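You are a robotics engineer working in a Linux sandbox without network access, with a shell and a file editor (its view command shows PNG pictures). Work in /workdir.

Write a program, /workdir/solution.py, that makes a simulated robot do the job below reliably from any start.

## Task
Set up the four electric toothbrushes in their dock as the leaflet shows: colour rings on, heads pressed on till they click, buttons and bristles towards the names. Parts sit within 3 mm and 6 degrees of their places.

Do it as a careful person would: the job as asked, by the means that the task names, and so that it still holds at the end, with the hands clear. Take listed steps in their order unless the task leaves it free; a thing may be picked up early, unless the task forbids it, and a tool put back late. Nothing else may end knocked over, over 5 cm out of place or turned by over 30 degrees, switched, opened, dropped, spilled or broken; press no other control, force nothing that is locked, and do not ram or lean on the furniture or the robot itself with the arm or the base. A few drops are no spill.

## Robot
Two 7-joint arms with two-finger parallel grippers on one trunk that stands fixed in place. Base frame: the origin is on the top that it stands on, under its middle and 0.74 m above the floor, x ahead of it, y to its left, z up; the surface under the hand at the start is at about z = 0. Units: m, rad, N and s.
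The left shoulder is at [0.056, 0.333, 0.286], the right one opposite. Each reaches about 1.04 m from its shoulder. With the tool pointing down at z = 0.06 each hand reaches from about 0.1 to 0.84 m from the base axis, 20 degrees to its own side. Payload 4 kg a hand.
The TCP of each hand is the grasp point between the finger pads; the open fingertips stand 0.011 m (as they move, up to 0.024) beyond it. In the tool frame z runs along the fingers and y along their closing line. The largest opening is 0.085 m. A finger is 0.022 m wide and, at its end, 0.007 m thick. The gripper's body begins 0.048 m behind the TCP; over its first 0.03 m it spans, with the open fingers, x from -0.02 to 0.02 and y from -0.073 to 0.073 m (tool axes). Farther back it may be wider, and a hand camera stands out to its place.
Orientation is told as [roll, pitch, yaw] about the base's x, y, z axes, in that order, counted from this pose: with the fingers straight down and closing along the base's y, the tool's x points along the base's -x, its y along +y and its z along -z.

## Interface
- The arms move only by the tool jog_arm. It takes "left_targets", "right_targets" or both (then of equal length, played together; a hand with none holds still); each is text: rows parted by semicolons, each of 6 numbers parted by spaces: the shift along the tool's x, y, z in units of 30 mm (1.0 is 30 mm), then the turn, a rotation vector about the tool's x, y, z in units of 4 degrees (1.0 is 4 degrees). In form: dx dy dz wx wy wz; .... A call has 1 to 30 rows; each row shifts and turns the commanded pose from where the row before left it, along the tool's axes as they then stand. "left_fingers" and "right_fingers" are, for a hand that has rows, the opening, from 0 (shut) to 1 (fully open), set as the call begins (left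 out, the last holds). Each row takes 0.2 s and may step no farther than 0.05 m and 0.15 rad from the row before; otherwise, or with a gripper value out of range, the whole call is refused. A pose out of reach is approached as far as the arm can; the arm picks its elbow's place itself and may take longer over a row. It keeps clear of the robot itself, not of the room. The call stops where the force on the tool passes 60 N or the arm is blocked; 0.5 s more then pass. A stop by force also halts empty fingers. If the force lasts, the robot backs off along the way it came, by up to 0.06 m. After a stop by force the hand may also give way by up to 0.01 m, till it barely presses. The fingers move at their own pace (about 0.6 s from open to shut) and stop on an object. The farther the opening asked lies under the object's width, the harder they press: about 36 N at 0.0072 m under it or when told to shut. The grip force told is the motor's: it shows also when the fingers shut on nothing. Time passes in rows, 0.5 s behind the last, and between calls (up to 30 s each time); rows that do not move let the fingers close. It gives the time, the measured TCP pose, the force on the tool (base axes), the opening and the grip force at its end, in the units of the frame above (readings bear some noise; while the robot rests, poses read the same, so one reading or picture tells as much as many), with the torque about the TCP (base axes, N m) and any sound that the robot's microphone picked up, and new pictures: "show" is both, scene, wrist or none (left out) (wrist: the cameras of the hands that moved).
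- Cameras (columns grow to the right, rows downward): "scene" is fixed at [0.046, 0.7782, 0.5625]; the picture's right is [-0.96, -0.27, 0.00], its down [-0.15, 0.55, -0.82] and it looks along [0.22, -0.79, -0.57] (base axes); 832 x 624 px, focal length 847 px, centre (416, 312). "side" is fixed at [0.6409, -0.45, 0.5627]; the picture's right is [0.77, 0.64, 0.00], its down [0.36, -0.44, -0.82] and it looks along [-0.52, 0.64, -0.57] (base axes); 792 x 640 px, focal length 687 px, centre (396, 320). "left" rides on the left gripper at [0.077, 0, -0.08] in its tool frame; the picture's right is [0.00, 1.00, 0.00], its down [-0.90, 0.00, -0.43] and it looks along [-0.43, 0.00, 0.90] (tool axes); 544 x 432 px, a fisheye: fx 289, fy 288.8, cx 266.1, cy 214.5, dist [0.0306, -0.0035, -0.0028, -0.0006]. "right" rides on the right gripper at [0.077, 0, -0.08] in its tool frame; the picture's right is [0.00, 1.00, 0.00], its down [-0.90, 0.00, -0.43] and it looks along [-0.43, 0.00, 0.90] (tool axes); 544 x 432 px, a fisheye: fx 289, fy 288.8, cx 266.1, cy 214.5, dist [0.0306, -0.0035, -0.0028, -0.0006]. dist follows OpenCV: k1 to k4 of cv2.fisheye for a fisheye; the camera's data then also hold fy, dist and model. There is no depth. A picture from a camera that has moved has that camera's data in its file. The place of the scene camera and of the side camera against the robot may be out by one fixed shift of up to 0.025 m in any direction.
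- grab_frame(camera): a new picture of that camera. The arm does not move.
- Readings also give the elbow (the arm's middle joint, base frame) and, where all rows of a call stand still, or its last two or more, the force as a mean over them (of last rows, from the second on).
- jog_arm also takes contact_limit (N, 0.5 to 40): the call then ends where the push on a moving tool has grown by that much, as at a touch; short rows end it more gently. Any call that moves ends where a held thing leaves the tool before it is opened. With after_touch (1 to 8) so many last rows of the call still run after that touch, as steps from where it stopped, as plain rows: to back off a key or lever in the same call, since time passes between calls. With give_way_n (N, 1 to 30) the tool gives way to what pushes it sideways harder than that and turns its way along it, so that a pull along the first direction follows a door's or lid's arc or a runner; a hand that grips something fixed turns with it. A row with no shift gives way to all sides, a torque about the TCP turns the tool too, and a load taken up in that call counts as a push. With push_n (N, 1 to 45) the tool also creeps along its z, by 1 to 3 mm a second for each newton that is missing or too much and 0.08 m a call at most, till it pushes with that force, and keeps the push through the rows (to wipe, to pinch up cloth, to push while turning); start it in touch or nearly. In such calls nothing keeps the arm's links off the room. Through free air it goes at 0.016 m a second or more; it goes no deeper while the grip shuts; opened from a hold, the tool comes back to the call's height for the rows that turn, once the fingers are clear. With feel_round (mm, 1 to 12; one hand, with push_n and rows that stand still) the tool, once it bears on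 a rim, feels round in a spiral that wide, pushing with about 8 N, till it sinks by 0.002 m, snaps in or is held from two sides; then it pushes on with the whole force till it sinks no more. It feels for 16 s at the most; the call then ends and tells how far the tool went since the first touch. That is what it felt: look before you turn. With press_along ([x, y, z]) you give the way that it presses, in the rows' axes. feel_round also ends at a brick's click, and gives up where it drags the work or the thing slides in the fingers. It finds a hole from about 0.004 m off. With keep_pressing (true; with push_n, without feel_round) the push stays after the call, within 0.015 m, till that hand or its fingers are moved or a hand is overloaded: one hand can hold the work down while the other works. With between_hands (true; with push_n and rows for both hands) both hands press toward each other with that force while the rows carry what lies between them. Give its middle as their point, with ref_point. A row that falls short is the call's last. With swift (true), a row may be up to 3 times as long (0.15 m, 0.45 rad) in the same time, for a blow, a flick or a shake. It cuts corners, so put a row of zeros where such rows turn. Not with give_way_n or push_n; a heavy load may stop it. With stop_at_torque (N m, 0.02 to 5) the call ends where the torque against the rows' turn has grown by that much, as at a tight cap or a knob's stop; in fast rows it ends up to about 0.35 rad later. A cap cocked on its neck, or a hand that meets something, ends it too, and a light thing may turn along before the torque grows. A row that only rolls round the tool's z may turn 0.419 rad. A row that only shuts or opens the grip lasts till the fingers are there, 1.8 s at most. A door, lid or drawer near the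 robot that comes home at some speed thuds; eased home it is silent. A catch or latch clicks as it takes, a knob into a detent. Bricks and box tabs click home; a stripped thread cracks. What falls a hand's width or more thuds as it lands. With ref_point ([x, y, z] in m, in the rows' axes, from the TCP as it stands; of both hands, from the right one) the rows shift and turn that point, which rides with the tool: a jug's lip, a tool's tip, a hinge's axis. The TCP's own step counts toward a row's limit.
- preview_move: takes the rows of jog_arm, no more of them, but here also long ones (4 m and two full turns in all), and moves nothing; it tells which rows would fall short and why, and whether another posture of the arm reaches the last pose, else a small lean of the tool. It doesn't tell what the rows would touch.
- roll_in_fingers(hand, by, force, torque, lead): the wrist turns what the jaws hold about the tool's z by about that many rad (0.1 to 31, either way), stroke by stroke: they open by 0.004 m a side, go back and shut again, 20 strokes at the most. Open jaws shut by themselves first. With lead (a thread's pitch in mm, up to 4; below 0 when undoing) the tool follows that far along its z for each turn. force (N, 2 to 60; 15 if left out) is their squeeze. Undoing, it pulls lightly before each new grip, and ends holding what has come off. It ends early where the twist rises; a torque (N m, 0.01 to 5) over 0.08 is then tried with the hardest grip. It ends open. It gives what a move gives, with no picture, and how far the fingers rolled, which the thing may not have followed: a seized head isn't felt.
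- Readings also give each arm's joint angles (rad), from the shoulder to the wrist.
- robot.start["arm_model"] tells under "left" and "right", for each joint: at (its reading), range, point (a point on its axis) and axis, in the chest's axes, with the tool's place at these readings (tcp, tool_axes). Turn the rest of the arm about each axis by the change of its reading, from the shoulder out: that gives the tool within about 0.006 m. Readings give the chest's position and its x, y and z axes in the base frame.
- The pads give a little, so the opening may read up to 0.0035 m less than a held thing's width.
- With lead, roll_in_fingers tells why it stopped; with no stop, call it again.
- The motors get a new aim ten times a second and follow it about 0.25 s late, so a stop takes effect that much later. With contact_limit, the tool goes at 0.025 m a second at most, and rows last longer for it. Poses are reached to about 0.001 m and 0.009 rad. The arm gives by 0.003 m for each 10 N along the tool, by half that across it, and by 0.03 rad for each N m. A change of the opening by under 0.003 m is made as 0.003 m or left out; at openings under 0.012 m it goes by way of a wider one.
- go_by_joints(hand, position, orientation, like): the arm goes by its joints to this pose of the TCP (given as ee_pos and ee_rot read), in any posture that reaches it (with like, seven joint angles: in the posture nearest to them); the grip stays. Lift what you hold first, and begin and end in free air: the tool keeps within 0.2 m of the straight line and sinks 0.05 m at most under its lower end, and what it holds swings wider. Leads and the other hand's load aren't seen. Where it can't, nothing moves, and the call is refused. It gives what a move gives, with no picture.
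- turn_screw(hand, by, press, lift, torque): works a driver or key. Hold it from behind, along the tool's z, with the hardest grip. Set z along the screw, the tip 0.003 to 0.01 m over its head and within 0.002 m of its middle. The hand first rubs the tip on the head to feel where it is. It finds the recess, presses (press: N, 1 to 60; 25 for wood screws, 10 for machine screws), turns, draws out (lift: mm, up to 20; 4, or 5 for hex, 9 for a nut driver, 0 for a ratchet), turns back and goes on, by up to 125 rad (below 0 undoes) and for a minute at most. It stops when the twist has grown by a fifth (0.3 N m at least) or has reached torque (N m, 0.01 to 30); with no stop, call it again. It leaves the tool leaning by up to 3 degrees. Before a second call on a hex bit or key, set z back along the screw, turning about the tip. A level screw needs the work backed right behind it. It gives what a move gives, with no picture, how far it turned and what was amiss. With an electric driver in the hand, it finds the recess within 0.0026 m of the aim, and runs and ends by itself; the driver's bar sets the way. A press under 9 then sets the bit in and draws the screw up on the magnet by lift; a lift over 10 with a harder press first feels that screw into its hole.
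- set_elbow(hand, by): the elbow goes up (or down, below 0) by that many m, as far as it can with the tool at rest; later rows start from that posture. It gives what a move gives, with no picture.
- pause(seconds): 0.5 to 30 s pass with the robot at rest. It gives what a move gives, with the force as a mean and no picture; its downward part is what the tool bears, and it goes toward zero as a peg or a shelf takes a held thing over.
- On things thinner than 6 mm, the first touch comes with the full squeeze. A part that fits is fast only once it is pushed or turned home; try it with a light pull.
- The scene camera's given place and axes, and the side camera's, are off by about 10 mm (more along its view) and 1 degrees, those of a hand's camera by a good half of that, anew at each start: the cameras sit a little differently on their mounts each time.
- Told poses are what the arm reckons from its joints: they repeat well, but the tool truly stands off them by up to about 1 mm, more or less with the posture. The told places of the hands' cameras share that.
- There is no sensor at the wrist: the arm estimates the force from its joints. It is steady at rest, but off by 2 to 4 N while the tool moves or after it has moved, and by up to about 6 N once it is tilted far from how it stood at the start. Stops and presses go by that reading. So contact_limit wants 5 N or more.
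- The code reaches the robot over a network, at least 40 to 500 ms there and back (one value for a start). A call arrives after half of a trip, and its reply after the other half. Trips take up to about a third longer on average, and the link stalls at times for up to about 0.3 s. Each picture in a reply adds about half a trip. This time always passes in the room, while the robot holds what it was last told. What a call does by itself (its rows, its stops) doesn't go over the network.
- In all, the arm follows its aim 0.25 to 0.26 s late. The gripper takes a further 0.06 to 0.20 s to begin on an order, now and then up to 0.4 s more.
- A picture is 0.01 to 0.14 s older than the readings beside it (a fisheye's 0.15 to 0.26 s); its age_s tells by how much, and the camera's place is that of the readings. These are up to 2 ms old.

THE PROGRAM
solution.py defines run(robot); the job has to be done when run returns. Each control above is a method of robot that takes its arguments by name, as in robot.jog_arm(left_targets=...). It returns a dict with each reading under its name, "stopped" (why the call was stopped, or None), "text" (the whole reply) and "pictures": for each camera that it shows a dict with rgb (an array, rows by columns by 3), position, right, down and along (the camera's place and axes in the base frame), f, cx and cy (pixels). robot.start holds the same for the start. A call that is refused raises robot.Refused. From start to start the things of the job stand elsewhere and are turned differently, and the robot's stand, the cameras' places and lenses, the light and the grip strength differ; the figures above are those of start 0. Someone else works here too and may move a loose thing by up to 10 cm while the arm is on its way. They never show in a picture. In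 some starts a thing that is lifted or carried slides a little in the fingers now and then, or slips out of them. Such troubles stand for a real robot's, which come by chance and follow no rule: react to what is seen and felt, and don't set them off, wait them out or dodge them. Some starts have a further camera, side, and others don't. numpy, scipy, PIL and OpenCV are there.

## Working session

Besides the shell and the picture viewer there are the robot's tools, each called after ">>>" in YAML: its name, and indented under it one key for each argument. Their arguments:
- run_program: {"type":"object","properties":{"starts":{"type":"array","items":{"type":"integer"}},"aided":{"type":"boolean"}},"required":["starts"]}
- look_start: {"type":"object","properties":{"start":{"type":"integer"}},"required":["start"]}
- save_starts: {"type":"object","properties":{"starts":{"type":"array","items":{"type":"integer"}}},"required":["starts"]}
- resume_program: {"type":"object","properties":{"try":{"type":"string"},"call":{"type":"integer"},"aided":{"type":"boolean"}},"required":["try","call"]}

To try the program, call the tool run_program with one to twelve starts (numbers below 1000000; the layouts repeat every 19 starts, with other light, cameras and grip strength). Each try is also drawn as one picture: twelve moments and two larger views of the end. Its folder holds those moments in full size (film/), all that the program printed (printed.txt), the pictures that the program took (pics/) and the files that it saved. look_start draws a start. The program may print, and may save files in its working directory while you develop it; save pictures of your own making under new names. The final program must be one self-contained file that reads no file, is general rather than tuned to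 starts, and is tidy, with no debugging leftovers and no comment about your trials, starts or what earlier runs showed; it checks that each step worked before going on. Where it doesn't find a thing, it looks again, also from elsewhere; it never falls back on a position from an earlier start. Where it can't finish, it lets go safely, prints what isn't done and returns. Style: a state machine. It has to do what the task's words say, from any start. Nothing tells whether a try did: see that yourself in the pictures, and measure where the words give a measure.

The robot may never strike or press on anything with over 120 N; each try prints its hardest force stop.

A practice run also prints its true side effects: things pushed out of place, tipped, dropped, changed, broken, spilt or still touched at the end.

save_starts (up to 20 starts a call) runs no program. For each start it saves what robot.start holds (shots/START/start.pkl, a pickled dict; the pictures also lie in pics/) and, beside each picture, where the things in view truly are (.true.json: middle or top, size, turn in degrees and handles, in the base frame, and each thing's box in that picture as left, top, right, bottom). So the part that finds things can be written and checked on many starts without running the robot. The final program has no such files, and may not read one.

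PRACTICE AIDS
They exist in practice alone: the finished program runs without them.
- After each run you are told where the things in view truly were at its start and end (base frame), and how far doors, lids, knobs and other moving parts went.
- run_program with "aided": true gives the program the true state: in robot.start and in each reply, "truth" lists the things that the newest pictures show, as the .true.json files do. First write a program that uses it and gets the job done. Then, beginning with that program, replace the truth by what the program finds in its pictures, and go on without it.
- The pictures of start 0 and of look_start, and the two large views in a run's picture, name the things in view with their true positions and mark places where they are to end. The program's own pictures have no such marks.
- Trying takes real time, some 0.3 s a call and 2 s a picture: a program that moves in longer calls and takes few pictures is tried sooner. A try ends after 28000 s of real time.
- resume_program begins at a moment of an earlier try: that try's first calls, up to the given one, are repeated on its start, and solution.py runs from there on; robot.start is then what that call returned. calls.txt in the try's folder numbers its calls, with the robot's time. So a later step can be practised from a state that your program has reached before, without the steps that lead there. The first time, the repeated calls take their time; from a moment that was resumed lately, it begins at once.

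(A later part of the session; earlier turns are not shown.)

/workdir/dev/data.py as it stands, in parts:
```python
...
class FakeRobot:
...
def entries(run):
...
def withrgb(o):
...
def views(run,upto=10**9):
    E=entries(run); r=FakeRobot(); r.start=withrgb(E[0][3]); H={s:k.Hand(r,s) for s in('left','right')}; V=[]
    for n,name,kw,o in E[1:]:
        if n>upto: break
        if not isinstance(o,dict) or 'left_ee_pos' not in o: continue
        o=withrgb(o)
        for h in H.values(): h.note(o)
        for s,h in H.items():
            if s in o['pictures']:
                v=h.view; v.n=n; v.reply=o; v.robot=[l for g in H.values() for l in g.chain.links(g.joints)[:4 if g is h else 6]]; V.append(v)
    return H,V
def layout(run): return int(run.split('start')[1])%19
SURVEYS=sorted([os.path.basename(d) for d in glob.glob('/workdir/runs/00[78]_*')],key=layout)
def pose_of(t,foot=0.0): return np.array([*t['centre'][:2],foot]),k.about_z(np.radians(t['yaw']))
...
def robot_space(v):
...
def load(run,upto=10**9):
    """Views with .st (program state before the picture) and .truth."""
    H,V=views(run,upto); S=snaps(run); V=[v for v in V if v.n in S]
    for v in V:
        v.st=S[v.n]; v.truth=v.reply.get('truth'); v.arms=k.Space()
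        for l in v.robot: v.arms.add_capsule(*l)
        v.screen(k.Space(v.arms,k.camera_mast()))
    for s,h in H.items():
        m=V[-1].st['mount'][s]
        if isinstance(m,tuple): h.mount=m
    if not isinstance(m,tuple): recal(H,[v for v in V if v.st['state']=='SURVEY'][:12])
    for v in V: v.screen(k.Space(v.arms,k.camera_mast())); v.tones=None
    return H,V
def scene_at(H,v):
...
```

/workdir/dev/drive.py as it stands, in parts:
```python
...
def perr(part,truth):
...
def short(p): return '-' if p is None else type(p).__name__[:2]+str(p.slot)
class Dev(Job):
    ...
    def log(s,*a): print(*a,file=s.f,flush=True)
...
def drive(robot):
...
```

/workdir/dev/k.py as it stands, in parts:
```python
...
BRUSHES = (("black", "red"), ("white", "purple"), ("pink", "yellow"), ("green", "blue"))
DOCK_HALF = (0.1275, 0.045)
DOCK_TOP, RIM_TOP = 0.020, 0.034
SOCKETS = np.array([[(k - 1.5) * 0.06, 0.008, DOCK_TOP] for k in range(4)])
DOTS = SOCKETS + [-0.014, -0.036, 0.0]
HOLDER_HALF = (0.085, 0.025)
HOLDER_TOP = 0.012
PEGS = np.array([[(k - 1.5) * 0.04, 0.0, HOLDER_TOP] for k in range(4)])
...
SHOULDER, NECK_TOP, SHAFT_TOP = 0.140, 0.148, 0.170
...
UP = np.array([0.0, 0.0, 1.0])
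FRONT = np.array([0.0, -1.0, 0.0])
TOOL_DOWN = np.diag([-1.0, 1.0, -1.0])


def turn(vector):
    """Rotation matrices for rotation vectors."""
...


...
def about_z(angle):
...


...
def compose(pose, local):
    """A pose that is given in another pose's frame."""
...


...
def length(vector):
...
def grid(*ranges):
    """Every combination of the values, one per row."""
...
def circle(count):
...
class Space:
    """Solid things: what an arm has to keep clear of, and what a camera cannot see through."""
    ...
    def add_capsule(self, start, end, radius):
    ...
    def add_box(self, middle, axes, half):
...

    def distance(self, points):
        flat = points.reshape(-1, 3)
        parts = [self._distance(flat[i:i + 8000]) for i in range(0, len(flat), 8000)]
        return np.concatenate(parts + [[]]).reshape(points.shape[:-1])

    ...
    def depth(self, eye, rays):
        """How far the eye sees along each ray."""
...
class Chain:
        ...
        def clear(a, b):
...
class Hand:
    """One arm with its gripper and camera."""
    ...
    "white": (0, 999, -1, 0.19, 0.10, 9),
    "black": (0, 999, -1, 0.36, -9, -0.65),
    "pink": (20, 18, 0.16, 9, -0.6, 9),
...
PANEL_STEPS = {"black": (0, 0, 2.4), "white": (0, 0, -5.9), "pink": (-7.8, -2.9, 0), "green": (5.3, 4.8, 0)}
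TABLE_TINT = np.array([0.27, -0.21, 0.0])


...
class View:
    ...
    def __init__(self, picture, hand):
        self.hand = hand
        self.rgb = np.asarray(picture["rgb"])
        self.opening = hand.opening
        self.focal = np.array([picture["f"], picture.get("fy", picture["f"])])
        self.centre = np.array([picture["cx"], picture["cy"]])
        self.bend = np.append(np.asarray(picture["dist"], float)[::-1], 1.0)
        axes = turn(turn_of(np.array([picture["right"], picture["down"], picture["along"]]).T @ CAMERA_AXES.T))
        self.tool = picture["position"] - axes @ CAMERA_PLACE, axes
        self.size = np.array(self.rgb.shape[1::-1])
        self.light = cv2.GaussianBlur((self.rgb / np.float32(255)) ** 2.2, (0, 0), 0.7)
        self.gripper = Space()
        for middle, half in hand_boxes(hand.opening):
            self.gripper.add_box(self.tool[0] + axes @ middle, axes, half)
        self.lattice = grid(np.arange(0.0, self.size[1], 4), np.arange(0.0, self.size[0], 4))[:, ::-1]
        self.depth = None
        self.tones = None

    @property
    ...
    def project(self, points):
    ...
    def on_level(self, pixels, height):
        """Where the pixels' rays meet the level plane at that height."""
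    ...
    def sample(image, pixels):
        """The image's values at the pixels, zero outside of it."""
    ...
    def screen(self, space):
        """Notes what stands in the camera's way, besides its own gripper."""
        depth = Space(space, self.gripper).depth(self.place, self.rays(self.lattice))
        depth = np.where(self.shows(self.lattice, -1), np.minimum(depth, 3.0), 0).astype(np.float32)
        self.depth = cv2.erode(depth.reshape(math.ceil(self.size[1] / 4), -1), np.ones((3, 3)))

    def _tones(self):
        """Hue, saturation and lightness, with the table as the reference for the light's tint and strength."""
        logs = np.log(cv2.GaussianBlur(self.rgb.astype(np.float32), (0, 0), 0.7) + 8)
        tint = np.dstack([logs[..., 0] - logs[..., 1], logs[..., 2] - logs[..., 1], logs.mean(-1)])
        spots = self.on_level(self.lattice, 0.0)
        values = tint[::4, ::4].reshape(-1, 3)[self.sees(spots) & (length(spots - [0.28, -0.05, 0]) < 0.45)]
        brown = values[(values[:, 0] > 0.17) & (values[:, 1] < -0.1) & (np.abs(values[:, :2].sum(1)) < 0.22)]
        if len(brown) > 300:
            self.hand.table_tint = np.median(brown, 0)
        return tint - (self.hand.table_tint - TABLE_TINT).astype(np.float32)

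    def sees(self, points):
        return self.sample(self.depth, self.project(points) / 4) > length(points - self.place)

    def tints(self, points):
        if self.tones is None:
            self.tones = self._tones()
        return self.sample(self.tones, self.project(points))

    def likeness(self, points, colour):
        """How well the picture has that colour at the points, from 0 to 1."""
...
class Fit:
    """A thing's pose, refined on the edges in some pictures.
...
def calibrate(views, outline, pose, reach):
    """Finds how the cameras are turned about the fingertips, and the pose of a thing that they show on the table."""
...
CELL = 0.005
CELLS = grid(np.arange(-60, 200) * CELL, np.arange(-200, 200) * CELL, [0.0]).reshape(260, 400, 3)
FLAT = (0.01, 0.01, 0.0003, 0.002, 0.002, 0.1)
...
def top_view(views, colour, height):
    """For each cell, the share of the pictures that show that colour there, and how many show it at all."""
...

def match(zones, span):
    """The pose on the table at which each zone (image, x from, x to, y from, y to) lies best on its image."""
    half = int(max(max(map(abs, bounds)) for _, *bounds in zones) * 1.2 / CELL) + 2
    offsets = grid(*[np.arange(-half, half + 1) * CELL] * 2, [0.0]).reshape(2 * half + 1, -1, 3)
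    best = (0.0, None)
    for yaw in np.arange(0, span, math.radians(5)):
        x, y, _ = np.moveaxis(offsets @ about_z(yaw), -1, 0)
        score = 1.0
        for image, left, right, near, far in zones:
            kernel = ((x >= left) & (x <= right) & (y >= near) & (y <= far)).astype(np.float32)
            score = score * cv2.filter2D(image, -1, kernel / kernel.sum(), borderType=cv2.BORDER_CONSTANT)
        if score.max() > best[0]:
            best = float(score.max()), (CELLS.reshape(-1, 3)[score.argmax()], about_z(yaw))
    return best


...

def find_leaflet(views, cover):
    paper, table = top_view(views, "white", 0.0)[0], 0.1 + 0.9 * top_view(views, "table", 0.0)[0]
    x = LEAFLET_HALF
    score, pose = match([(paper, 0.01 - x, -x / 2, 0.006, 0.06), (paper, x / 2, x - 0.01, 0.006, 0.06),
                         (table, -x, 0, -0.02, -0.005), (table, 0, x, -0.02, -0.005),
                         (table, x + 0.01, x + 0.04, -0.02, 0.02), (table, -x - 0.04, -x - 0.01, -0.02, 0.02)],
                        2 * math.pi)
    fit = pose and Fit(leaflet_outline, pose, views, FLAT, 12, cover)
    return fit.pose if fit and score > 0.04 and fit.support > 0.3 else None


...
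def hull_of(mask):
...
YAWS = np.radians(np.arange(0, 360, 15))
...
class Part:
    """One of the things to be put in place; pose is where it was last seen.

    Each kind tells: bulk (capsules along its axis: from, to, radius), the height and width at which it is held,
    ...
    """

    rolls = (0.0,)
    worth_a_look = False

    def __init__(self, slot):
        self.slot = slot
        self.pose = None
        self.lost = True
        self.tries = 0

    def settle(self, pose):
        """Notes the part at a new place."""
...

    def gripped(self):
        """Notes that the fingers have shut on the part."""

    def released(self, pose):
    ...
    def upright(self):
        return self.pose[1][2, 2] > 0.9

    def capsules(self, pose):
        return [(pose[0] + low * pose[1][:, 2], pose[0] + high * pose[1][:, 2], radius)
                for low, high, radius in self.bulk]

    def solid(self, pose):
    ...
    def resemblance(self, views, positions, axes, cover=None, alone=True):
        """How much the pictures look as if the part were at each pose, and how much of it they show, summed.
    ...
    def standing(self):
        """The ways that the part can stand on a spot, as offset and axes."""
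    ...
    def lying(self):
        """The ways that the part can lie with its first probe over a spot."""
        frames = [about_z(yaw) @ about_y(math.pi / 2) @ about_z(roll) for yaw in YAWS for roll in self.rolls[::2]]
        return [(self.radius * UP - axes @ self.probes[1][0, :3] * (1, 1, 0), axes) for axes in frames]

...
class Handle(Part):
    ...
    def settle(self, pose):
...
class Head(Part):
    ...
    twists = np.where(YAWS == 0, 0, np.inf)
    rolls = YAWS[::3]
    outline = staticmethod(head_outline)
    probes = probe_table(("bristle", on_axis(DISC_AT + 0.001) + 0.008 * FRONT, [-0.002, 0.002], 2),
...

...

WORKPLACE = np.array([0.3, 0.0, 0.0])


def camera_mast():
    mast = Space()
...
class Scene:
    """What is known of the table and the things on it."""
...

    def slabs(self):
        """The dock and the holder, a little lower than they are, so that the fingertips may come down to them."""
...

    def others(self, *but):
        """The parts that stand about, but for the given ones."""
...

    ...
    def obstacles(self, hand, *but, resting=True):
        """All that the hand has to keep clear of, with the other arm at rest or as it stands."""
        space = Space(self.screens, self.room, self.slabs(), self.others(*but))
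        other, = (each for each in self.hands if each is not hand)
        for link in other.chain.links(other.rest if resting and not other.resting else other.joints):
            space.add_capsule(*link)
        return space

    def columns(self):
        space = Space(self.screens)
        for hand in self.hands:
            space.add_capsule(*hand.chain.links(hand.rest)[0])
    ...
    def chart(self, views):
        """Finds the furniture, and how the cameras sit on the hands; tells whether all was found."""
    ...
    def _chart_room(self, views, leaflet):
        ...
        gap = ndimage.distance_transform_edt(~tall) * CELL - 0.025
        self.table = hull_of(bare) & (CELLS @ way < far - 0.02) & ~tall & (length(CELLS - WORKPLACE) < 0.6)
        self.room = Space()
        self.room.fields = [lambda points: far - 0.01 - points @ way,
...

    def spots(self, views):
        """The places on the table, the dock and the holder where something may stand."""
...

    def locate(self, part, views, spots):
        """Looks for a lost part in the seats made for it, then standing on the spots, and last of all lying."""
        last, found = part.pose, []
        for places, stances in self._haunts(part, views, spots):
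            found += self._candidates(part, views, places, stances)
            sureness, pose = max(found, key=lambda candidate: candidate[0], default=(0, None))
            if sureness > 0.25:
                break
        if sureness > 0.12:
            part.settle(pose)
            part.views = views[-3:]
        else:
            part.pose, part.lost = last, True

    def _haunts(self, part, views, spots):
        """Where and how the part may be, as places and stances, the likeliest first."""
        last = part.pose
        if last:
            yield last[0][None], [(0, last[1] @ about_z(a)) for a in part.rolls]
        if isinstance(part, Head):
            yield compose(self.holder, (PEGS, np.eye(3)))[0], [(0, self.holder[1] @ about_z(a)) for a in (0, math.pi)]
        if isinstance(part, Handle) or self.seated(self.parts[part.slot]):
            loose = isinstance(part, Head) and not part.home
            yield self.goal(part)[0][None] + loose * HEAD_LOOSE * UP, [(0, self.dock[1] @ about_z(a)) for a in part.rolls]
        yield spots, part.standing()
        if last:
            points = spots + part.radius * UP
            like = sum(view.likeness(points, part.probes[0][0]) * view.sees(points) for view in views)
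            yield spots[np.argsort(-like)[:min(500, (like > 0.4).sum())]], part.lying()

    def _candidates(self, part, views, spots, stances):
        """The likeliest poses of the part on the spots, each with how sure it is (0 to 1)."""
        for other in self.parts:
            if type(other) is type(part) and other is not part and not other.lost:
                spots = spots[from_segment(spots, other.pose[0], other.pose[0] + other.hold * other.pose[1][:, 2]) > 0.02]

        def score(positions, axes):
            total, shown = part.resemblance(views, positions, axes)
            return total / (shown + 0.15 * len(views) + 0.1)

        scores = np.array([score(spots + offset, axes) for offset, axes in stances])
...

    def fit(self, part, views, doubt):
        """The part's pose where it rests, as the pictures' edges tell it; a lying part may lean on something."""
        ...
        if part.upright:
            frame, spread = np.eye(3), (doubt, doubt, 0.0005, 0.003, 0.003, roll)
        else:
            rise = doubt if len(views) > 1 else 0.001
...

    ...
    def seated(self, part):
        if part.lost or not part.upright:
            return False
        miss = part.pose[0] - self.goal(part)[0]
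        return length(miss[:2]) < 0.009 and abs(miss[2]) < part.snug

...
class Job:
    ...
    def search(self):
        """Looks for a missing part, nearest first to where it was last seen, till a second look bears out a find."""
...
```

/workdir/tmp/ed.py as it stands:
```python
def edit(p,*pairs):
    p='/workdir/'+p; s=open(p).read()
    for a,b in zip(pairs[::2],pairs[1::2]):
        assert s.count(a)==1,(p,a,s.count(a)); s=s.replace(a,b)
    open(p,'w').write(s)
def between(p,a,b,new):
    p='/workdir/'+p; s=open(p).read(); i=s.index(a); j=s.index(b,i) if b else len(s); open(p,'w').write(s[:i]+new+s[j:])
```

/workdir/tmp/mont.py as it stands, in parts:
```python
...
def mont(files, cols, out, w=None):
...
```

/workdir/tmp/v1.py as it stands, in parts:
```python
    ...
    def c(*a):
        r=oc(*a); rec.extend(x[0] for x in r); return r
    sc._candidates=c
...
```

View /workdir/tmp/a.png

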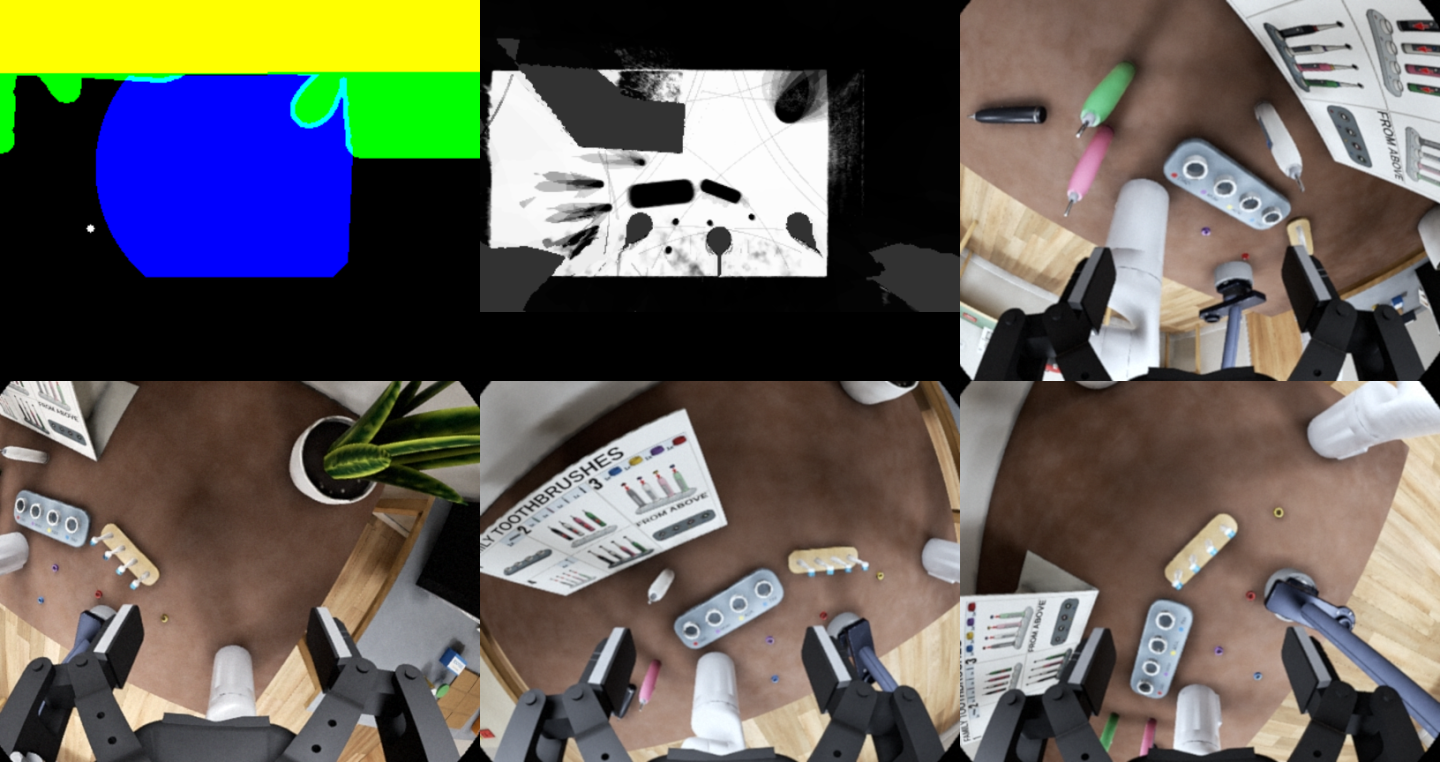

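```bash
cd /workdir/tmp; export OPENBLAS_NUM_THREADS=1; cp -r ../src ../src_bak1; cat > e1.py <<'E'
from ed import *
edit('src/d_view.py',
'''        self.depth = None
        self.tones = None
''','''        self.screens = self.depth = self.tones = None
''',
'''        self.depth = cv2.erode(depth.reshape(math.ceil(self.size[1] / 4), -1), np.ones((3, 3)))
''','''        self.depth = cv2.erode(depth.reshape(math.ceil(self.size[1] / 4), -1), np.ones((3, 3)))
        self.screens = space
        if self.tones is None:
            self.tones = self._tones()

    def past(self, space):
        """The same picture, with more things in the camera's way."""
        view = copy.copy(self)
        view.screen(Space(self.screens, space))
        return view
''',
'''        """Hue, saturation and lightness, with the table as the reference for the light's tint and strength."""
        logs = np.log(cv2.GaussianBlur(self.rgb.astype(np.float32), (0, 0), 0.7) + 8)
        tint = np.dstack([logs[..., 0] - logs[..., 1], logs[..., 2] - logs[..., 1], logs.mean(-1)])
''','''        """Red and blue against green, with highlights spread out, and lightness; the table serves as reference."""
        logs = np.log(cv2.GaussianBlur(self.rgb.astype(np.float32), (0, 0), 0.7) + 8)
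        red, green, blue = np.moveaxis(logs + KK * np.maximum(logs - 4.8, 0) ** 2, -1, 0)
        tint = np.dstack([red - green, blue - green, logs.mean(-1)])
''',
'''        if self.tones is None:
            self.tones = self._tones()
        return self.sample(self.tones''','''        return self.sample(self.tones''',
'TABLE_TINT = np.array([0.27, -0.21, 0.0])','TABLE_TINT = np.array([0.27, -0.21, 0.0])\nimport os; KK=float(os.environ.get("KK",0.8))')
between('src/f_find.py','def match(','def find_leaflet(','''def match(zones, span, count):
    """The poses on the table at which each zone (image, x from, x to, y from, y to) lies best on its image."""
    half = int(max(max(map(abs, bounds)) for _, *bounds in zones) * 1.2 / CELL) + 2
    offsets = grid(*[np.arange(-half, half + 1) * CELL] * 2, [0.0]).reshape(2 * half + 1, -1, 3)
    best, yaws = np.zeros((2,) + CELLS.shape[:2])
    for yaw in np.arange(0, span, math.radians(5)):
        x, y, _ = np.moveaxis(offsets @ about_z(yaw), -1, 0)
        score = 1.0
        for image, left, right, near, far in zones:
            kernel = ((x >= left) & (x <= right) & (y >= near) & (y <= far)).astype(np.float32)
            score = score * cv2.filter2D(image, -1, kernel / kernel.sum(), borderType=cv2.BORDER_CONSTANT)
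        yaws[score > best] = yaw
        best = np.maximum(best, score)
    poses, least = [], max(0.01, 0.2 * best.max())
    while len(poses) < count and best.max() > least:
        cell = np.unravel_index(best.argmax(), best.shape)
        poses.append((CELLS[cell], about_z(yaws[cell])))
        best[length(CELLS - CELLS[cell]) < 0.06] = 0
    return poses


def best_fit(outline, poses, views, reach, cover, least):
    """The pose of a thing on the table that the edges bear out best, if they do so well enough."""
    fits = [Fit(outline, pose, views, FLAT, reach, cover) for pose in poses]
    fits = [fit for fit in fits if fit.support > least and fit.count > 30]
    return max(fits, key=lambda fit: fit.support).pose if fits else None


def find_slabs(views, colour, half, height):
    """Where there may be a flat block of that colour with table round it; poses are known but for a half turn."""
    inside, table = top_view(views, colour, height)[0], top_view(views, "table", height)[0]
    around = (0.25 + 0.75 * table) * (1 - 0.6 * inside)
    x, y = half
    return match([(inside, 0.012 - x, 0, 0.007 - y, y - 0.007), (inside, 0, x - 0.012, 0.007 - y, y - 0.007),
                  (around, -x, x, y + 0.006, y + 0.02), (around, -x, x, -y - 0.02, -y - 0.006),
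                  (around, x + 0.005, x + 0.02, -y, y), (around, -x - 0.02, -x - 0.005, -y, y)], math.pi, 4)


def find_dock(views, cover, calibrating=False):
    for pose in find_slabs(views, "white", DOCK_HALF, DOCK_TOP):
        if calibrating:
            pose = calibrate(views, dock_body_outline, pose, 14)
        else:
            pose = Fit(dock_body_outline, pose, views, FLAT, 10, cover).pose
        pose = best_fit(dock_outline, [pose, (pose[0], pose[1] @ about_z(math.pi))], views, 3, cover, 0.4)
        if pose:
            return calibrate(views, dock_outline, pose, 3) if calibrating else pose
    return None


def find_holder(views, cover):
    return best_fit(holder_outline, find_slabs(views, "wood", HOLDER_HALF, HOLDER_TOP), views, 6, cover, 0.35)


''')
edit('src/f_find.py','''    score, pose = match([(paper, 0.01 - x, -x / 2, 0.006, 0.06), (paper, x / 2, x - 0.01, 0.006, 0.06),
                         (table, -x, 0, -0.02, -0.005), (table, 0, x, -0.02, -0.005),
                         (table, x + 0.01, x + 0.04, -0.02, 0.02), (table, -x - 0.04, -x - 0.01, -0.02, 0.02)],
                        2 * math.pi)
    fit = pose and Fit(leaflet_outline, pose, views, FLAT, 12, cover)
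    return fit.pose if fit and score > 0.04 and fit.support > 0.3 else None
''','''    zones = [(paper, 0.01 - x, -x / 2, 0.006, 0.06), (paper, x / 2, x - 0.01, 0.006, 0.06),
             (table, -x, 0, -0.02, -0.005), (table, 0, x, -0.02, -0.005),
             (table, x + 0.01, x + 0.04, -0.02, 0.02), (table, -x - 0.04, -x - 0.01, -0.02, 0.02)]
    return best_fit(leaflet_outline, match(zones, 2 * math.pi, 1), views, 12, cover, 0.3)
''')
edit('dev/data.py','''; v.tones=None
    return H,V''','''
    return H,V''')
E
python e1.py; cat ../src/*.py > ../dev/k.py; for kk in 0 0.8; do export KK=$kk; (python v1.py 0 > v1_0.txt &  python v1.py 1 > v1_1.txt; wait); cat v1_0.txt v1_1.txt | sort > v1_$kk.txt; done; paste -d'\n' v1_0.txt /dev/null >/dev/null; ls v1_*; cat v1_0.8.txt
```

```text
v1_0.8.txt
v1_0.txt
v1_1.txt
v1_base.txt
007_start0 n8622 tab409 | 0.38/0.13 0.47/0.30 0.51/0.00 known 0 17s
007_start13 n3446 tab361 | 0.48/0.13 0.49/0.18 0.54/0.00 known 0 14s
007_start2 n4846 tab359 | 0.33/0.16 0.46/0.19 0.33/0.00 known 2 16s
008_start20 n6753 tab393 | 0.46/0.18 0.50/0.24 0.54/0.00 known 0 17s
008_start22 n3802 tab357 | 0.40/0.18 0.51/0.18 0.49/0.00 known 0 16s
008_start23 n3257 tab360 | 0.42/0.23 0.49/0.19 0.51/0.00 known 0 15s
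008_start24 n4692 tab332 | 0.30/0.44 0.41/0.30 0.48/0.00 known 0 15s
008_start25 n4632 tab364 Ri0LOST | 0.37/0.11 0.10/0.08 0.37/0.00 known 0 16s
008_start26 n8072 tab403 | 0.24/0.28 0.47/0.32 0.43/0.00 known 0 18s
008_start27 n3811 tab369 | 0.45/0.17 0.43/0.15 0.47/0.00 known 0 13s
008_start28 n3216 tab364 Ha2(0,-1,1,11°) | 0.39/0.15 0.46/0.18 0.52/0.00 known 1 13s
008_start29 n5626 tab380 He3(2,1,1,10°) | 0.34/0.25 0.43/0.28 0.27/0.00 known 0 14s
008_start30 n3734 tab373 | 0.50/0.14 0.48/0.27 0.56/0.00 known 1 13s
008_start31 n3811 tab369 | 0.40/0.11 0.43/0.10 0.37/0.00 known 1 15s
008_start33 n6460 tab380 Ri1(-3,5,-0) | 0.19/0.13 0.17/0.09 0.47/0.00 known 0 16s
013_start1 n3242 tab357 | 0.50/0.17 0.47/0.21 0.52/0.00 known 0 14s
014_start40 n4485 tab358 | 0.38/0.15 0.39/0.17 0.39/0.00 known 0 15s
014_start41 n3090 tab358 Ha2(-0,-0,0,13°) | 0.46/0.17 0.50/0.19 0.36/0.00 known 1 15s
014_start42 n3438 tab359 | 0.40/0.20 0.49/0.16 0.55/0.00 known 0 13s
014_start43 n5138 tab334 | 0.27/0.22 0.49/0.30 0.52/0.00 known 0 14s
014_start44 n4775 tab363 Ha0LOST Ha2(-6,-1,0,-18°) Ri0LOST | 0.10/0.13 0.04/0.13 0.25/0.00 known 0 14s
014_start47 n3263 tab362 | 0.48/0.16 0.50/0.12 0.49/0.00 known 0 13s
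```

```bash
cd /workdir/tmp; export OPENBLAS_NUM_THREADS=1; cat > v6.py <<'E'
from old import *
import k
np.set_printoptions(precision=2,suppress=True,linewidth=200)
ims=[]
for run in ['014_start44','008_start25','008_start33','008_start26','014_start43']:
    H,V=views(run,upto=10**9 if run in SURVEYS else 30); V=V[:12]; T=shot_truth(layout(run))
    sc=Scene(list(H.values()))
    for v in V: v.arms=robot_space(v); v.screen(v.arms)
    sc.chart(V)
    for i in (0,1,2,3,4,5):
        p=sc.parts[i]; t=T[BRUSHES[p.slot][0]+' toothbrush handle' if i<4 else BRUSHES[p.slot][1]+' brush ring']; P=pose_of(t)
        pts=P[0]+p.probes[1][p.probes[1][:,4]==1,:3]; R=[]
        for v in V:
            s=v.sees(pts)
            if s.mean()>0.5: x=np.median(v.tints(pts[s]),0); R.append((np.degrees(math.atan2(x[1],x[0])),math.hypot(*x[:2]),x[2],v.likeness(pts[s],p.probes[0][0]).mean(),v))
        if np.mean([r[3] for r in R])<0.55:
            print(run,p.name,' '.join(f'({a:.0f},{b:.2f},{c:.1f})' for a,b,c,_,_ in R))
            for r in R[:3]:
                c=r[4].project(pts.mean(0)).astype(int); w=40 if i<4 else 20; im=cv2.copyMakeBorder(r[4].rgb[:,:,::-1],w,w,w,w,0)[c[1]:c[1]+2*w,c[0]:c[0]+2*w]; ims.append(cv2.resize(im,(160,160),interpolation=cv2.INTER_CUBIC))
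mont(ims,9,'/workdir/tmp/a.png')
E
python v6.py
```

```text
014_start44 black handle (11,0.10,-1.0) (59,0.07,-0.6) (116,0.12,-0.1) (97,0.09,-0.1) (97,0.10,-0.2) (76,0.08,-0.3) (90,0.07,-0.2) (92,0.10,-0.2)
014_start44 pink handle (77,0.15,0.6) (45,0.28,0.9) (132,0.22,0.8) (139,0.24,0.9) (133,0.20,1.1) (135,0.22,1.0) (36,0.33,1.3) (89,0.16,1.1) (67,0.21,1.2) (122,0.21,1.3)
008_start25 black handle (78,0.06,-1.1) (60,0.09,-0.9) (-29,0.33,-1.0) (109,0.07,-0.6) (106,0.09,-0.7) (82,0.09,-0.7) (105,0.11,-0.8) (120,0.08,-0.6) (101,0.09,-0.7) (-11,0.18,-0.9)
008_start33 black handle (11,0.09,-1.2) (78,0.06,-0.8) (119,0.06,-0.6) (105,0.08,-0.3) (112,0.07,-0.4) (114,0.07,-0.4) (108,0.09,-0.4) (100,0.07,-0.3) (123,0.10,-0.3) (133,0.11,-0.2)
008_start26 black handle (123,0.11,-0.3) (113,0.07,-0.3) (132,0.06,-0.4) (162,0.03,-0.9) (149,0.04,-0.3) (-135,0.36,-0.3) (-176,0.09,-0.6) (122,0.03,-0.9)
```

View /workdir/tmp/a.png

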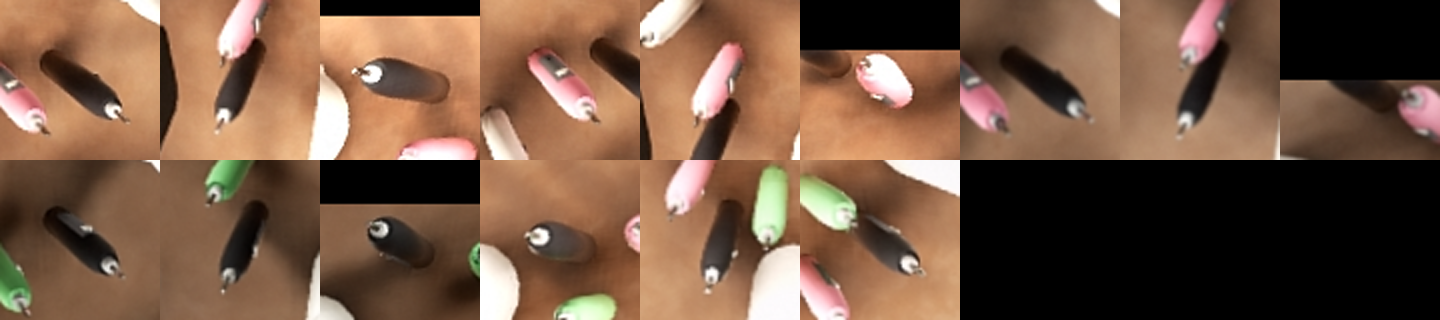

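```bash
cd /workdir/tmp; export OPENBLAS_NUM_THREADS=1; cat > e2.py <<'E'
from ed import *
edit('src/d_view.py',
'''        return tint - (self.hand.table_tint - TABLE_TINT).astype(np.float32)
''','''        cast = np.broadcast_to(self.hand.table_tint - TABLE_TINT, tint.shape).astype(np.float32)
        cast[..., :2] *= np.clip((5.55 - tint[..., 2:]) / FADE, 0, 1)
        return tint - cast
''','KK=float(os.environ.get("KK",0.8))','KK=float(os.environ.get("KK",0)); FADE=float(os.environ.get("FADE",0.5))',
'''    "black": (0, 999, -1, 0.36, -9, -0.65),''','''    "black": (0, 999, -1, 0.24, -9, -0.1),''')
edit('src/b_kin.py','''    def distance(self, points):
        flat''','''    def distance(self, points):
        flat''')
between('src/h_scene.py','    def slabs(self):','    def others(','''    def slabs(self, lowered=0.004):
        """The dock and the holder, a little lower than they are, so that the fingertips may come down to them."""
        space = Space()
        if self.dock:
            space.add_box(*self.dock, (*DOCK_HALF, DOCK_TOP - lowered))
            space.add_box(*self.holder, (*HOLDER_HALF, HOLDER_TOP - lowered))
            space.add_box(*compose(self.dock, (SOCKETS.mean(0), np.eye(3))), (0.105, 0.016, RIM_TOP - DOCK_TOP))
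            for peg in compose(self.holder, (PEGS, np.eye(3)))[0]:
                space.add_capsule(peg, peg + 0.014 * UP, 0.003)
        return space

''')
edit('src/h_scene.py',
'''        """All that the hand has to keep clear of, with the other arm at rest or as it stands."""
        space = Space(self.screens, self.room, self.slabs(), self.others(*but))
''','''        """All that the hand has to keep clear of, with the other arm at rest or as it stands.

        A lost part may have fallen into its seat.
        """
        space = Space(self.screens, self.room, self.slabs(), self.others(*but))
        for part in self.parts:
            if part.lost and self.dock:
                seat = compose(self.dock, (SOCKETS[part.slot] + (part.seat + max(part.perches)) * UP, np.eye(3)))
                space = Space(space, part.solid(seat))
''',
'''        self.table = hull_of(bare) & (CELLS @ way < far - 0.02) & ~tall & (length(CELLS - WORKPLACE) < 0.6)
''','''        reach = np.min([length(CELLS - hand.chain.foot) for hand in self.hands], 0)
        self.table = hull_of(bare) & (CELLS @ way < far - 0.02) & ~tall & (reach < 0.8)
''')
between('src/h_scene.py','    def locate(self','    def fit(self','''    def locate(self, part, views, spots):
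        """Looks for a lost part in the seats made for it, then on the table, and last on the dock and the holder."""
        last, found = part.pose, []
        for odds, seen, places, stances in self._haunts(part, views, spots):
            found += [(odds * sureness, pose) for sureness, pose in self._candidates(part, seen, places, stances)]
            sureness, pose = max(found, key=lambda candidate: candidate[0], default=(0, None))
            if sureness > 0.25:
                break
        if sureness > 0.12:
            part.settle(pose)
            part.views = views[-3:]
        else:
            part.pose, part.lost = last, True

    def _haunts(self, part, views, spots):
        """Where and how the part may be, the likeliest first: odds, the pictures as they count there, places, stances."""
        last, handle = part.pose, self.parts[part.slot]
        seen = [view.past(self.cover(part, handle)) for view in views]
        if isinstance(part, Head):
            pegs = compose(self.holder, (PEGS, np.eye(3)))[0]
            yield 1, seen, pegs, [(0, self.holder[1] @ about_z(half_turn)) for half_turn in (0, math.pi)]
        if last and part is handle:
            sockets = compose(self.dock, (SOCKETS, np.eye(3)))[0]
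            yield 1, seen, sockets, [(0, self.dock[1])]
            yield 0.9, seen, sockets, [(0.001 * UP, turn(0.18 * axis) @ self.dock[1]) for axis in circle(12)]
        elif last and not handle.lost:
            top, axes = compose(handle.pose, (part.seat * UP, np.eye(3)))
            yield 1, seen, top[None], [(perch * axes[:, 2], axes @ about_z(roll))
                                       for perch in part.perches for roll in part.rolls]
        dots = Space()
        for dot in compose(self.dock, (DOTS, np.eye(3)))[0]:
            dots.add_capsule(dot, dot + 0.001 * UP, 0.005)
        for odds, level, cover in ((1, spots[:, 2] == 0, self.slabs(0.001)), (0.5, spots[:, 2] > 0, dots)):
            seen = [view.past(Space(self.cover(part), cover)) for view in views]
            yield odds, seen, spots[level], part.standing()
            if last:
                points = spots[level] + part.radius * UP
                like = sum(view.likeness(points, part.probes[0][0]) * view.sees(points) for view in seen)
                yield odds, seen, spots[level][np.argsort(-like)[:min(500, (like > 0.4).sum())]], part.lying()

    def _candidates(self, part, views, spots, stances):
        """The likeliest poses of the part on the spots, each with how sure it is (0 to 1)."""
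        def score(positions, axes):
            total, shown = part.resemblance(views, positions, axes)
            return total / (shown + 0.15 * len(views) + 0.1)

        trust = 0.6 ** sum(length((spots - place)[:, :2]) < 0.03 for place in part.doubted) * np.ones(len(spots))
        scores = trust * np.array([score(spots + offset, axes) for offset, axes in stances])
        nearby = grid(*[np.arange(-2, 3) * CELL / 4] * 2, [0.0])
        found = []
        while len(found) < 3 and scores.max(initial=0) > 0.08:
            stance, spot = np.unravel_index(scores.argmax(), scores.shape)
            offset, axes = stances[stance]
            finer = score(spots[spot] + offset + nearby, axes)
            part.settle((spots[spot] + offset + nearby[finer > 0.95 * finer.max()].mean(0), axes))
            fit = self.fit(part, views, 0.006)
            found.append((trust[spot] * finer.max() * fit.support, fit.pose))
            scores[:, length(spots - spots[spot]) < 0.025] = 0
        return found

''')
edit('src/h_scene.py','''            frame, spread = np.eye(3), (doubt, doubt, 0.0005, 0.003, 0.003, roll)
''','''            rise = 0.003 if isinstance(part, Head) and part.pose[0][2] > SHOULDER else 0.0005
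            lean = 0.003 if part.plumb else 0.05
            frame, spread = np.eye(3), (doubt, doubt, rise, lean, lean, roll)
''','''        if part.lost or not part.upright:
            return False
''','''        if part.lost or not part.plumb:
            return False
''')
edit('src/g_parts.py','''    rolls = (0.0,)
''','''    rolls = perches = (0.0,)
''','''        self.tries = 0
''','''        self.tries = 0
        self.doubted = []
''','''    def gripped(self):
        """Notes that the fingers have shut on the part."""
''','''    def doubt(self):
        """Notes that the part was not borne out where it seemed to be."""
        self.doubted.append(self.pose[0] + self.pose[1] @ self.probes[1][0, :3])
        self.lost = True

    def gripped(self):
        """Notes that the fingers have shut on the part."""
''','''        return self.pose[1][2, 2] > 0.9
''','''        return self.pose[1][2, 2] > 0.9

    @property
    def plumb(self):
        return self.pose[1][2, 2] > math.cos(math.radians(4))
''','''    rolls = YAWS[::3]
''','''    rolls, perches = YAWS[::2], (0.0, 0.005, 0.010, 0.015)
''','for roll in self.rolls[::2]]','for roll in self.rolls[::3]]')
E
python e2.py; cat ../src/*.py > ../dev/k.py
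python - <<'E'
s=open('v1.py').read()
s=s.replace("rec.extend(x[0] for x in r)","rec.extend(x[0]*(0.5 if len(a[2])>4 and a[2][0,2]>0 else 1) for x in r)")
open('v1.py','w').write(s)
E
cat > v1.sh <<'E'
#!/bin/bash
cd /workdir/tmp; export OPENBLAS_NUM_THREADS=1
(python v1.py 0 $* > /tmp/va.txt &  python v1.py 1 $* > /tmp/vb.txt; wait); cat /tmp/va.txt /tmp/vb.txt | sort > /tmp/v1.txt
python - <<'P'
import re,numpy as np
L=open('/tmp/v1.txt').read().splitlines(); R=[]
for l in L:
    m=re.findall(r'(\d\.\d\d)/(\d\.\d\d)',l)
    if m: R.append([float(x) for p in m for x in p]+[int(re.search(r'tab(\d+)',l).group(1)),int(l.split()[-1][:-1])])
    if not m or 'LOST' in l or '(' in l or min(R[-1][0:6:2])<0.25: print(l)
R=np.array(R); np.set_printoptions(precision=2,suppress=True,linewidth=200); print(np.percentile(R,[0,10,50,100],axis=0))
P
E
chmod +x v1.sh; KK=0 ./v1.sh
```

```text
007_start2 n3454 tab398 Ha0(1,0,-1,14°) | 0.33/0.12 0.46/0.11 0.36/0.00 known 2 26s
008_start24 n5732 tab459 | 0.23/0.32 0.31/0.31 0.46/0.00 known 0 26s
008_start29 n5165 tab463 He3(2,1,0,13°) | 0.33/0.25 0.43/0.16 0.31/0.00 known 0 19s
014_start44 n5928 tab430 Ha2(-5,-2,-0,-18°) | 0.16/0.30 0.24/0.05 0.21/0.00 known 0 30s
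[[  0.16   0.1    0.24   0.03   0.21   0.   398.    19.  ]
 [  0.25   0.11   0.31   0.05   0.27   0.   424.6   20.  ]
 [  0.34   0.16   0.43   0.11   0.46   0.   459.    24.  ]
 [  0.42   0.35   0.51   0.31   0.58   0.   486.    30.  ]]
```

```bash
cd /workdir/tmp; export OPENBLAS_NUM_THREADS=1; cat > e3.py <<'E'
from ed import *
edit('src/d_view.py','''\nimport os; KK=float(os.environ.get("KK",0)); FADE=float(os.environ.get("FADE",0.5))''','')
between('src/d_view.py','    def _tones(self):','    def sees(','''    def _tones(self):
        """Red and blue against green, and lightness, with the table as the reference for the light's cast and strength.

        Highlights are bleached, and have less of the cast.
        """
        logs = np.log(cv2.GaussianBlur(self.rgb.astype(np.float32), (0, 0), 0.7) + 8)
        tint = np.dstack([logs[..., 0] - logs[..., 1], logs[..., 2] - logs[..., 1], logs.mean(-1)])
        spots = self.on_level(self.lattice, 0.0)
        values = tint[::4, ::4].reshape(-1, 3)[self.sees(spots) & (length(spots - WORKPLACE) < 0.45)]
        brown = values[(values[:, 0] > 0.17) & (values[:, 1] < -0.1) & (np.abs(values[:, :2].sum(1)) < 0.22)]
        if len(brown) > 300:
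            self.hand.table_tint = np.median(brown, 0)
        unbleached = np.where([True, True, False], np.clip(2 * (5.55 - tint[..., 2:]), 0, 1), 1)
        return (tint - unbleached * (self.hand.table_tint - TABLE_TINT)).astype(np.float32)

''')
edit('src/h_scene.py','''WORKPLACE = np.array([0.3, 0.0, 0.0])


''','')
edit('src/a_head.py','''FRONT = np.array([0.0, -1.0, 0.0])
''','''FRONT = np.array([0.0, -1.0, 0.0])
WORKPLACE = np.array([0.3, 0.0, 0.0])
''')
E
python e3.py; cat ../src/*.py > ../dev/k.py; cat > v7.py <<'E'
"""search benchmark: v7.py RUN..."""
from old import *
import drive,re,time
for run in sys.argv[1:]:
    H,V=load(run); base=Scene(list(H.values())); mounts={s:h.mount for s,h in H.items()}
    for h in H.values(): h.mount=np.zeros(3),np.eye(3)
    if not base.chart(V[:12]): continue
    for l in open(f'/workdir/runs/{run}/log.txt'):
        m=re.match(r'#(\d+)-(\d+) SEARCH (\w\w)(\d)',l)
        if not m: continue
        a,b=int(m[1]),int(m[2]); i={'Ha':0,'Ri':4,'He':8}[m[3]]+int(m[4]); W=[v for v in V if a<v.n<=b]
        if not W: continue
        sc=scene_at(H,W[0]); sc.table,sc.screens,sc.room=base.table,base.screens,base.room; p=sc.parts[i]; last=p.pose; o=f'{run[-2:]} #{a} {drive.short(p)}'
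        for v in W: v.screen(Space(v.arms,sc.screens))
        oc=sc._candidates; rec=[]
        def c(*a):
            r=oc(*a); rec.extend((x[0]*(0.5 if len(a[2])>4 and a[2][0,2]>0 else 1),x[1]) for x in r); return r
        sc._candidates=c
        for j in range(min(len(W),3)):
            rec.clear(); p.lost=True; p.pose=last; t=time.time(); sc.locate(p,W[:j+1],sc.spots(W[:j+1])); rec.sort(key=lambda x:-x[0])
            truth=[x for v in W[:j+1] for x in v.truth]
            far=[s for s,P in rec if length(P[0]+P[1][:,2]*p.hold/2-rec[0][1][0]-rec[0][1][1][:,2]*p.hold/2)>0.04]
            o+=f" | {'LOST' if p.lost else drive.perr(p,truth)} {rec[0][0] if rec else 0:.2f}/{max(far,default=0):.2f} {time.time()-t:.0f}s"
        print(o.replace('0.','.'),flush=True)
E
(python v7.py 014_start40 014_start41 014_start42 014_start43 013_start1 > /tmp/a.txt & python v7.py 014_start47 > /tmp/b.txt; wait); cat /tmp/a.txt /tmp/b.txt
```

```text
40 #46 Ha0 | (4,-1,-0,3°) .46/.00 0s | (-1,-0,-0,3°) .49/.00 0s
40 #51 Ri0 | (-2,2,-0) .53/.33 0s | (-2,1,-0) .54/.22 0s
40 #150 Ha2 | (-2,3,-0,-73°) .55/.08 0s | (-0,-1,-0,-73°) .71/.00 0s
40 #298 Ri3 | LOST .12/.00 0s | LOST .13/.00 0s | (2,-12,-4,tilt95/0) .52/.00 0s
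41 #48 Ha0 | (114,-174,19,-1°) .30/.19 0s | (-0,-1,0,90°) .47/.14 0s
41 #107 Ha1 | (5,-12,1,91°,tilt91/90) .45/.23 0s | (-2,-2,3,91°,tilt91/92) .66/.15 1s
41 #112 Ri1 | LOST .08/.00 0s | (-2,1,0,tilt180/0) .61/.00 0s
42 #117 Ha3 | (-1,2,0,11°) .56/.00 0s | (0,1,1,11°) .47/.00 0s
42 #145 He0 | (1,1,1,-4°) .66/.00 0s | (1,0,1,-0°) .63/.00 0s
42 #170 Ri0 | (-1,1,0,tilt180/0) .59/.00 0s | (-1,1,0,tilt180/0) .49/.00 0s
42 #280 He0 | (33,308,31,-52°,tilt93/0) .39/.00 0s | (33,308,31,-52°,tilt93/0) .35/.00 0s | (1,-0,0,16°,tilt93/94) .66/.15 1s
42 #312 He0 | (1,-15,-43,106°) .24/.22 0s | (1,0,2,6°) .46/.00 0s | (1,0,1,3°) .37/.00 0s
42 #353 He0 | (-5,-7,-6,-18°) .36/.00 0s | (-1,1,1,31°) .46/.00 0s
43 #58 Ha0 | (510,-844,73,141°,tilt91/0) .37/.22 0s | (16,-14,4,-93°,tilt91/87) .28/.24 0s
43 #65 Ha0 | (632,-833,1,-21°,tilt91/90) .16/.15 0s | LOST .09/.09 1s | (233,-291,3,97°,tilt91/89) .17/.08 1s
43 #78 Ha0 | (438,-1040,73,141°,tilt91/0) .18/.17 0s | LOST .11/.10 1s | LOST .11/.08 1s
t1 #170 Ri0 | (0,-2,-0,tilt180/0) .48/.00 0s | (0,-2,0,tilt180/0) .52/.00 0s
t1 #306 Ri1 | (1,-0,-0) .52/.00 0s | (1,-0,0) .51/.00 0s
t1 #438 Ri2 | (2,-1,1) .80/.00 0s | (2,-1,1) .74/.00 0s
47 #99 Ha2 | (0,1,1,-90°,tilt91/90) .67/.10 0s | (6,-0,6,-85°,tilt91/87) .43/.22 1s
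47 #129 Ha2 | (1,-0,0,43°) .64/.09 0s | (0,-1,1,43°) .63/.03 0s
47 #153 Ha3 | (3,3,1,89°,tilt91/91) .41/.22 0s | (5,4,0,89°,tilt91/93) .41/.29 1s
47 #183 Ha3 | (1,1,0,-98°) .64/.00 0s | (1,0,1,-98°) .59/.00 0s
47 #281 Ri1 | ? .62/.00 0s | ? .73/.00 0s
47 #325 Ri2 | (2,-1,0,tilt180/0) .50/.00 0s | (0,1,0,tilt180/0) .57/.00 0s
47 #390 He0 | (-20,148,31,70°,tilt90/0) .38/.15 0s | (1,-0,2,-102°,tilt90/88) .48/.15 1s | (1,-0,1,-107°,tilt90/89) .54/.09 1s
47 #433 He0 | (-14,-81,-12,46°) .33/.21 0s | (-21,-251,-42,-112°) .22/.13 1s | (-21,-251,-42,-112°) .12/.11 1s
47 #518 Ha0 | (1,-1,-2,-2°,tilt11/15) .47/.05 0s | (0,-0,-1,-2°,tilt11/11) .43/.06 0s | (1,0,-1,-2°,tilt11/11) .47/.05 0s
47 #533 Ri0 | (-71,-131,-160) .26/.00 0s | (-4,10,-127) .18/.10 1s | LOST .09/.07 1s
47 #540 Ha0 | (-3,1,-0,-3°) .27/.00 0s | (1,-0,0,-3°) .46/.00 0s
47 #544 Ri0 | (1,1,0) .48/.00 0s | (1,1,0) .45/.00 0s
47 #549 He0 | (114,-4,-152,135°,tilt14/0) .22/.00 0s | (97,11,-181,-143°,tilt14/91) .26/.00 1s
47 #553 He2 | (124,-26,-12,-80°) .34/.33 0s | (70,-49,-173,-35°) .24/.21 1s | (1,1,4,35°) .20/.18 2s
47 #610 He3 | (-59,-104,32,1°,tilt90/0) .31/.00 0s | (-15,-82,31,-70°,tilt90/0) .26/.16 1s | (1,1,1,-97°,tilt90/91) .51/.13 1s
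```

```bash
cd /workdir/tmp; export OPENBLAS_NUM_THREADS=1; cat > v8.py <<'E'
from old import *
np.set_printoptions(precision=2,suppress=True,linewidth=200)
run=sys.argv[1]; a,b=int(sys.argv[2]),int(sys.argv[3])
E=entries(run); r=FakeRobot(); r.start=withrgb(E[0][3]); H={s:Hand(r,s) for s in('left','right')}; print(H['left'].chain.low,H['left'].chain.high)
for n,name,kw,o in E:
    if a<=n<=b:
        print(n,name,kw.get('hand'),np.array(kw.get('position',[])),np.array(kw.get('like',[])))
        if isinstance(o,dict) and 'left_ee_pos' in o: print('   L',np.array(o['left_joint angles']),o['left_ee_pos'],'R',np.array(o['right_joint angles']),o['right_ee_pos'])
        else: print('  ',o)
E
python v8.py 014_start41 63 73; grep -c go_by ../runs/01[34]*/calls.txt | head -12
```

```text
[-3.05 -2.2  -3.05  0.03 -3.05 -2.04 -3.05] [3.05 2.2  3.05 2.53 3.05 2.04 3.05]
63 jog_arm None [] []
   L [-1.14 -0.15  0.07  2.15 -0.1   1.42 -0.33] [0.1383, 0.4489, 0.2758] R [ 0.31 -0.4  -0.01  0.39  0.02  1.6  -0.  ] [0.1982, -0.2857, 0.9788]
64 go_by_joints left [0.36 0.46 0.61] [-0.42 -0.28  0.04  1.27 -0.05  1.51 -0.17]
   L [-0.43 -0.27  0.03  1.27 -0.05  1.52 -0.16] [0.3653, 0.4641, 0.6116] R [ 0.31 -0.4  -0.01  0.39  0.02  1.6  -0.  ] [0.1983, -0.2857, 0.9788]
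65 go_by_joints left [0.2  0.29 0.98] [ 0.3 -0.4  0.   0.4  0.   1.6  0. ]
   L [ 0.28 -0.4   0.02  0.4  -0.04  1.6   0.01] [0.1986, 0.2852, 0.9791] R [ 0.31 -0.4  -0.01  0.39  0.02  1.6  -0.  ] [0.198, -0.2857, 0.9789]
66 go_by_joints right [0.34 0.05 0.7 ] [ 1.01  0.03 -0.04  0.82  0.16  1.5   0.81]
   L [ 0.28 -0.4   0.02  0.4  -0.04  1.6   0.01] [0.1987, 0.2856, 0.9787] R [ 0.9   0.03 -0.17  0.82  0.18  1.5   0.8 ] [0.3343, 0.051, 0.6974]
67 go_by_joints right [0.05 0.19 0.32] [ 1.72  0.46 -0.06  1.25  0.31  1.39  1.62]
   L [ 0.28 -0.4   0.02  0.4  -0.04  1.6   0.01] [0.1986, 0.2856, 0.9787] R [ 1.69  0.46 -0.11  1.25  0.33  1.4   1.6 ] [0.0449, 0.1898, 0.3218]
68 go_by_joints right [0.02 0.25 0.28] [1.78 0.6  0.   1.16 0.3  1.29 1.81]
   it found no way there; nothing moved
69 jog_arm None [] []
   L [ 0.28 -0.4   0.02  0.4  -0.04  1.6   0.01] [0.1986, 0.2856, 0.9788] R [ 1.69  0.46 -0.11  1.25  0.33  1.4   1.6 ] [0.045, 0.1898, 0.3218]
70 go_by_joints right [0.04 0.22 0.28] [1.73 0.47 0.   1.38 0.27 1.12 2.1 ]
   L [ 0.28 -0.4   0.02  0.4  -0.04  1.6   0.01] [0.1986, 0.2856, 0.9788] R [1.74 0.47 0.02 1.38 0.26 1.13 2.1 ] [0.044, 0.2219, 0.2768]
71 jog_arm None [] []
   L [ 0.28 -0.4   0.02  0.4  -0.04  1.6   0.01] [0.1986, 0.2856, 0.9788] R [1.74 0.47 0.02 1.38 0.26 1.13 2.1 ] [0.044, 0.2218, 0.2767]
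72 go_by_joints right [0.09 0.02 0.61] [ 1.16 -0.01 -0.78  1.04  0.56  1.83 -0.18]
   L [ 0.28 -0.4   0.02  0.4  -0.04  1.6   0.01] [0.1985, 0.2856, 0.9788] R [ 1.36 -0.02 -0.57  1.05  0.56  1.83 -0.18] [0.089, 0.0227, 0.6115]
73 go_by_joints right [0.15 0.31 0.34] [ 1.02  0.82 -0.53  0.75 -0.11  1.48 -1.9 ]
   L [ 0.28 -0.4   0.02  0.4  -0.04  1.6   0.01] [0.1986, 0.2856, 0.9788] R [ 1.03  0.81 -0.5   0.75 -0.15  1.48 -1.89] [0.1465, 0.312, 0.3363]
../runs/013_start1/calls.txt:85
../runs/013_start2/calls.txt:29
../runs/013_start9/calls.txt:55
../runs/014_start40/calls.txt:57
../runs/014_start41/calls.txt:49
../runs/014_start42/calls.txt:81
../runs/014_start43/calls.txt:85
../runs/014_start44/calls.txt:44
../runs/014_start47/calls.txt:155
```

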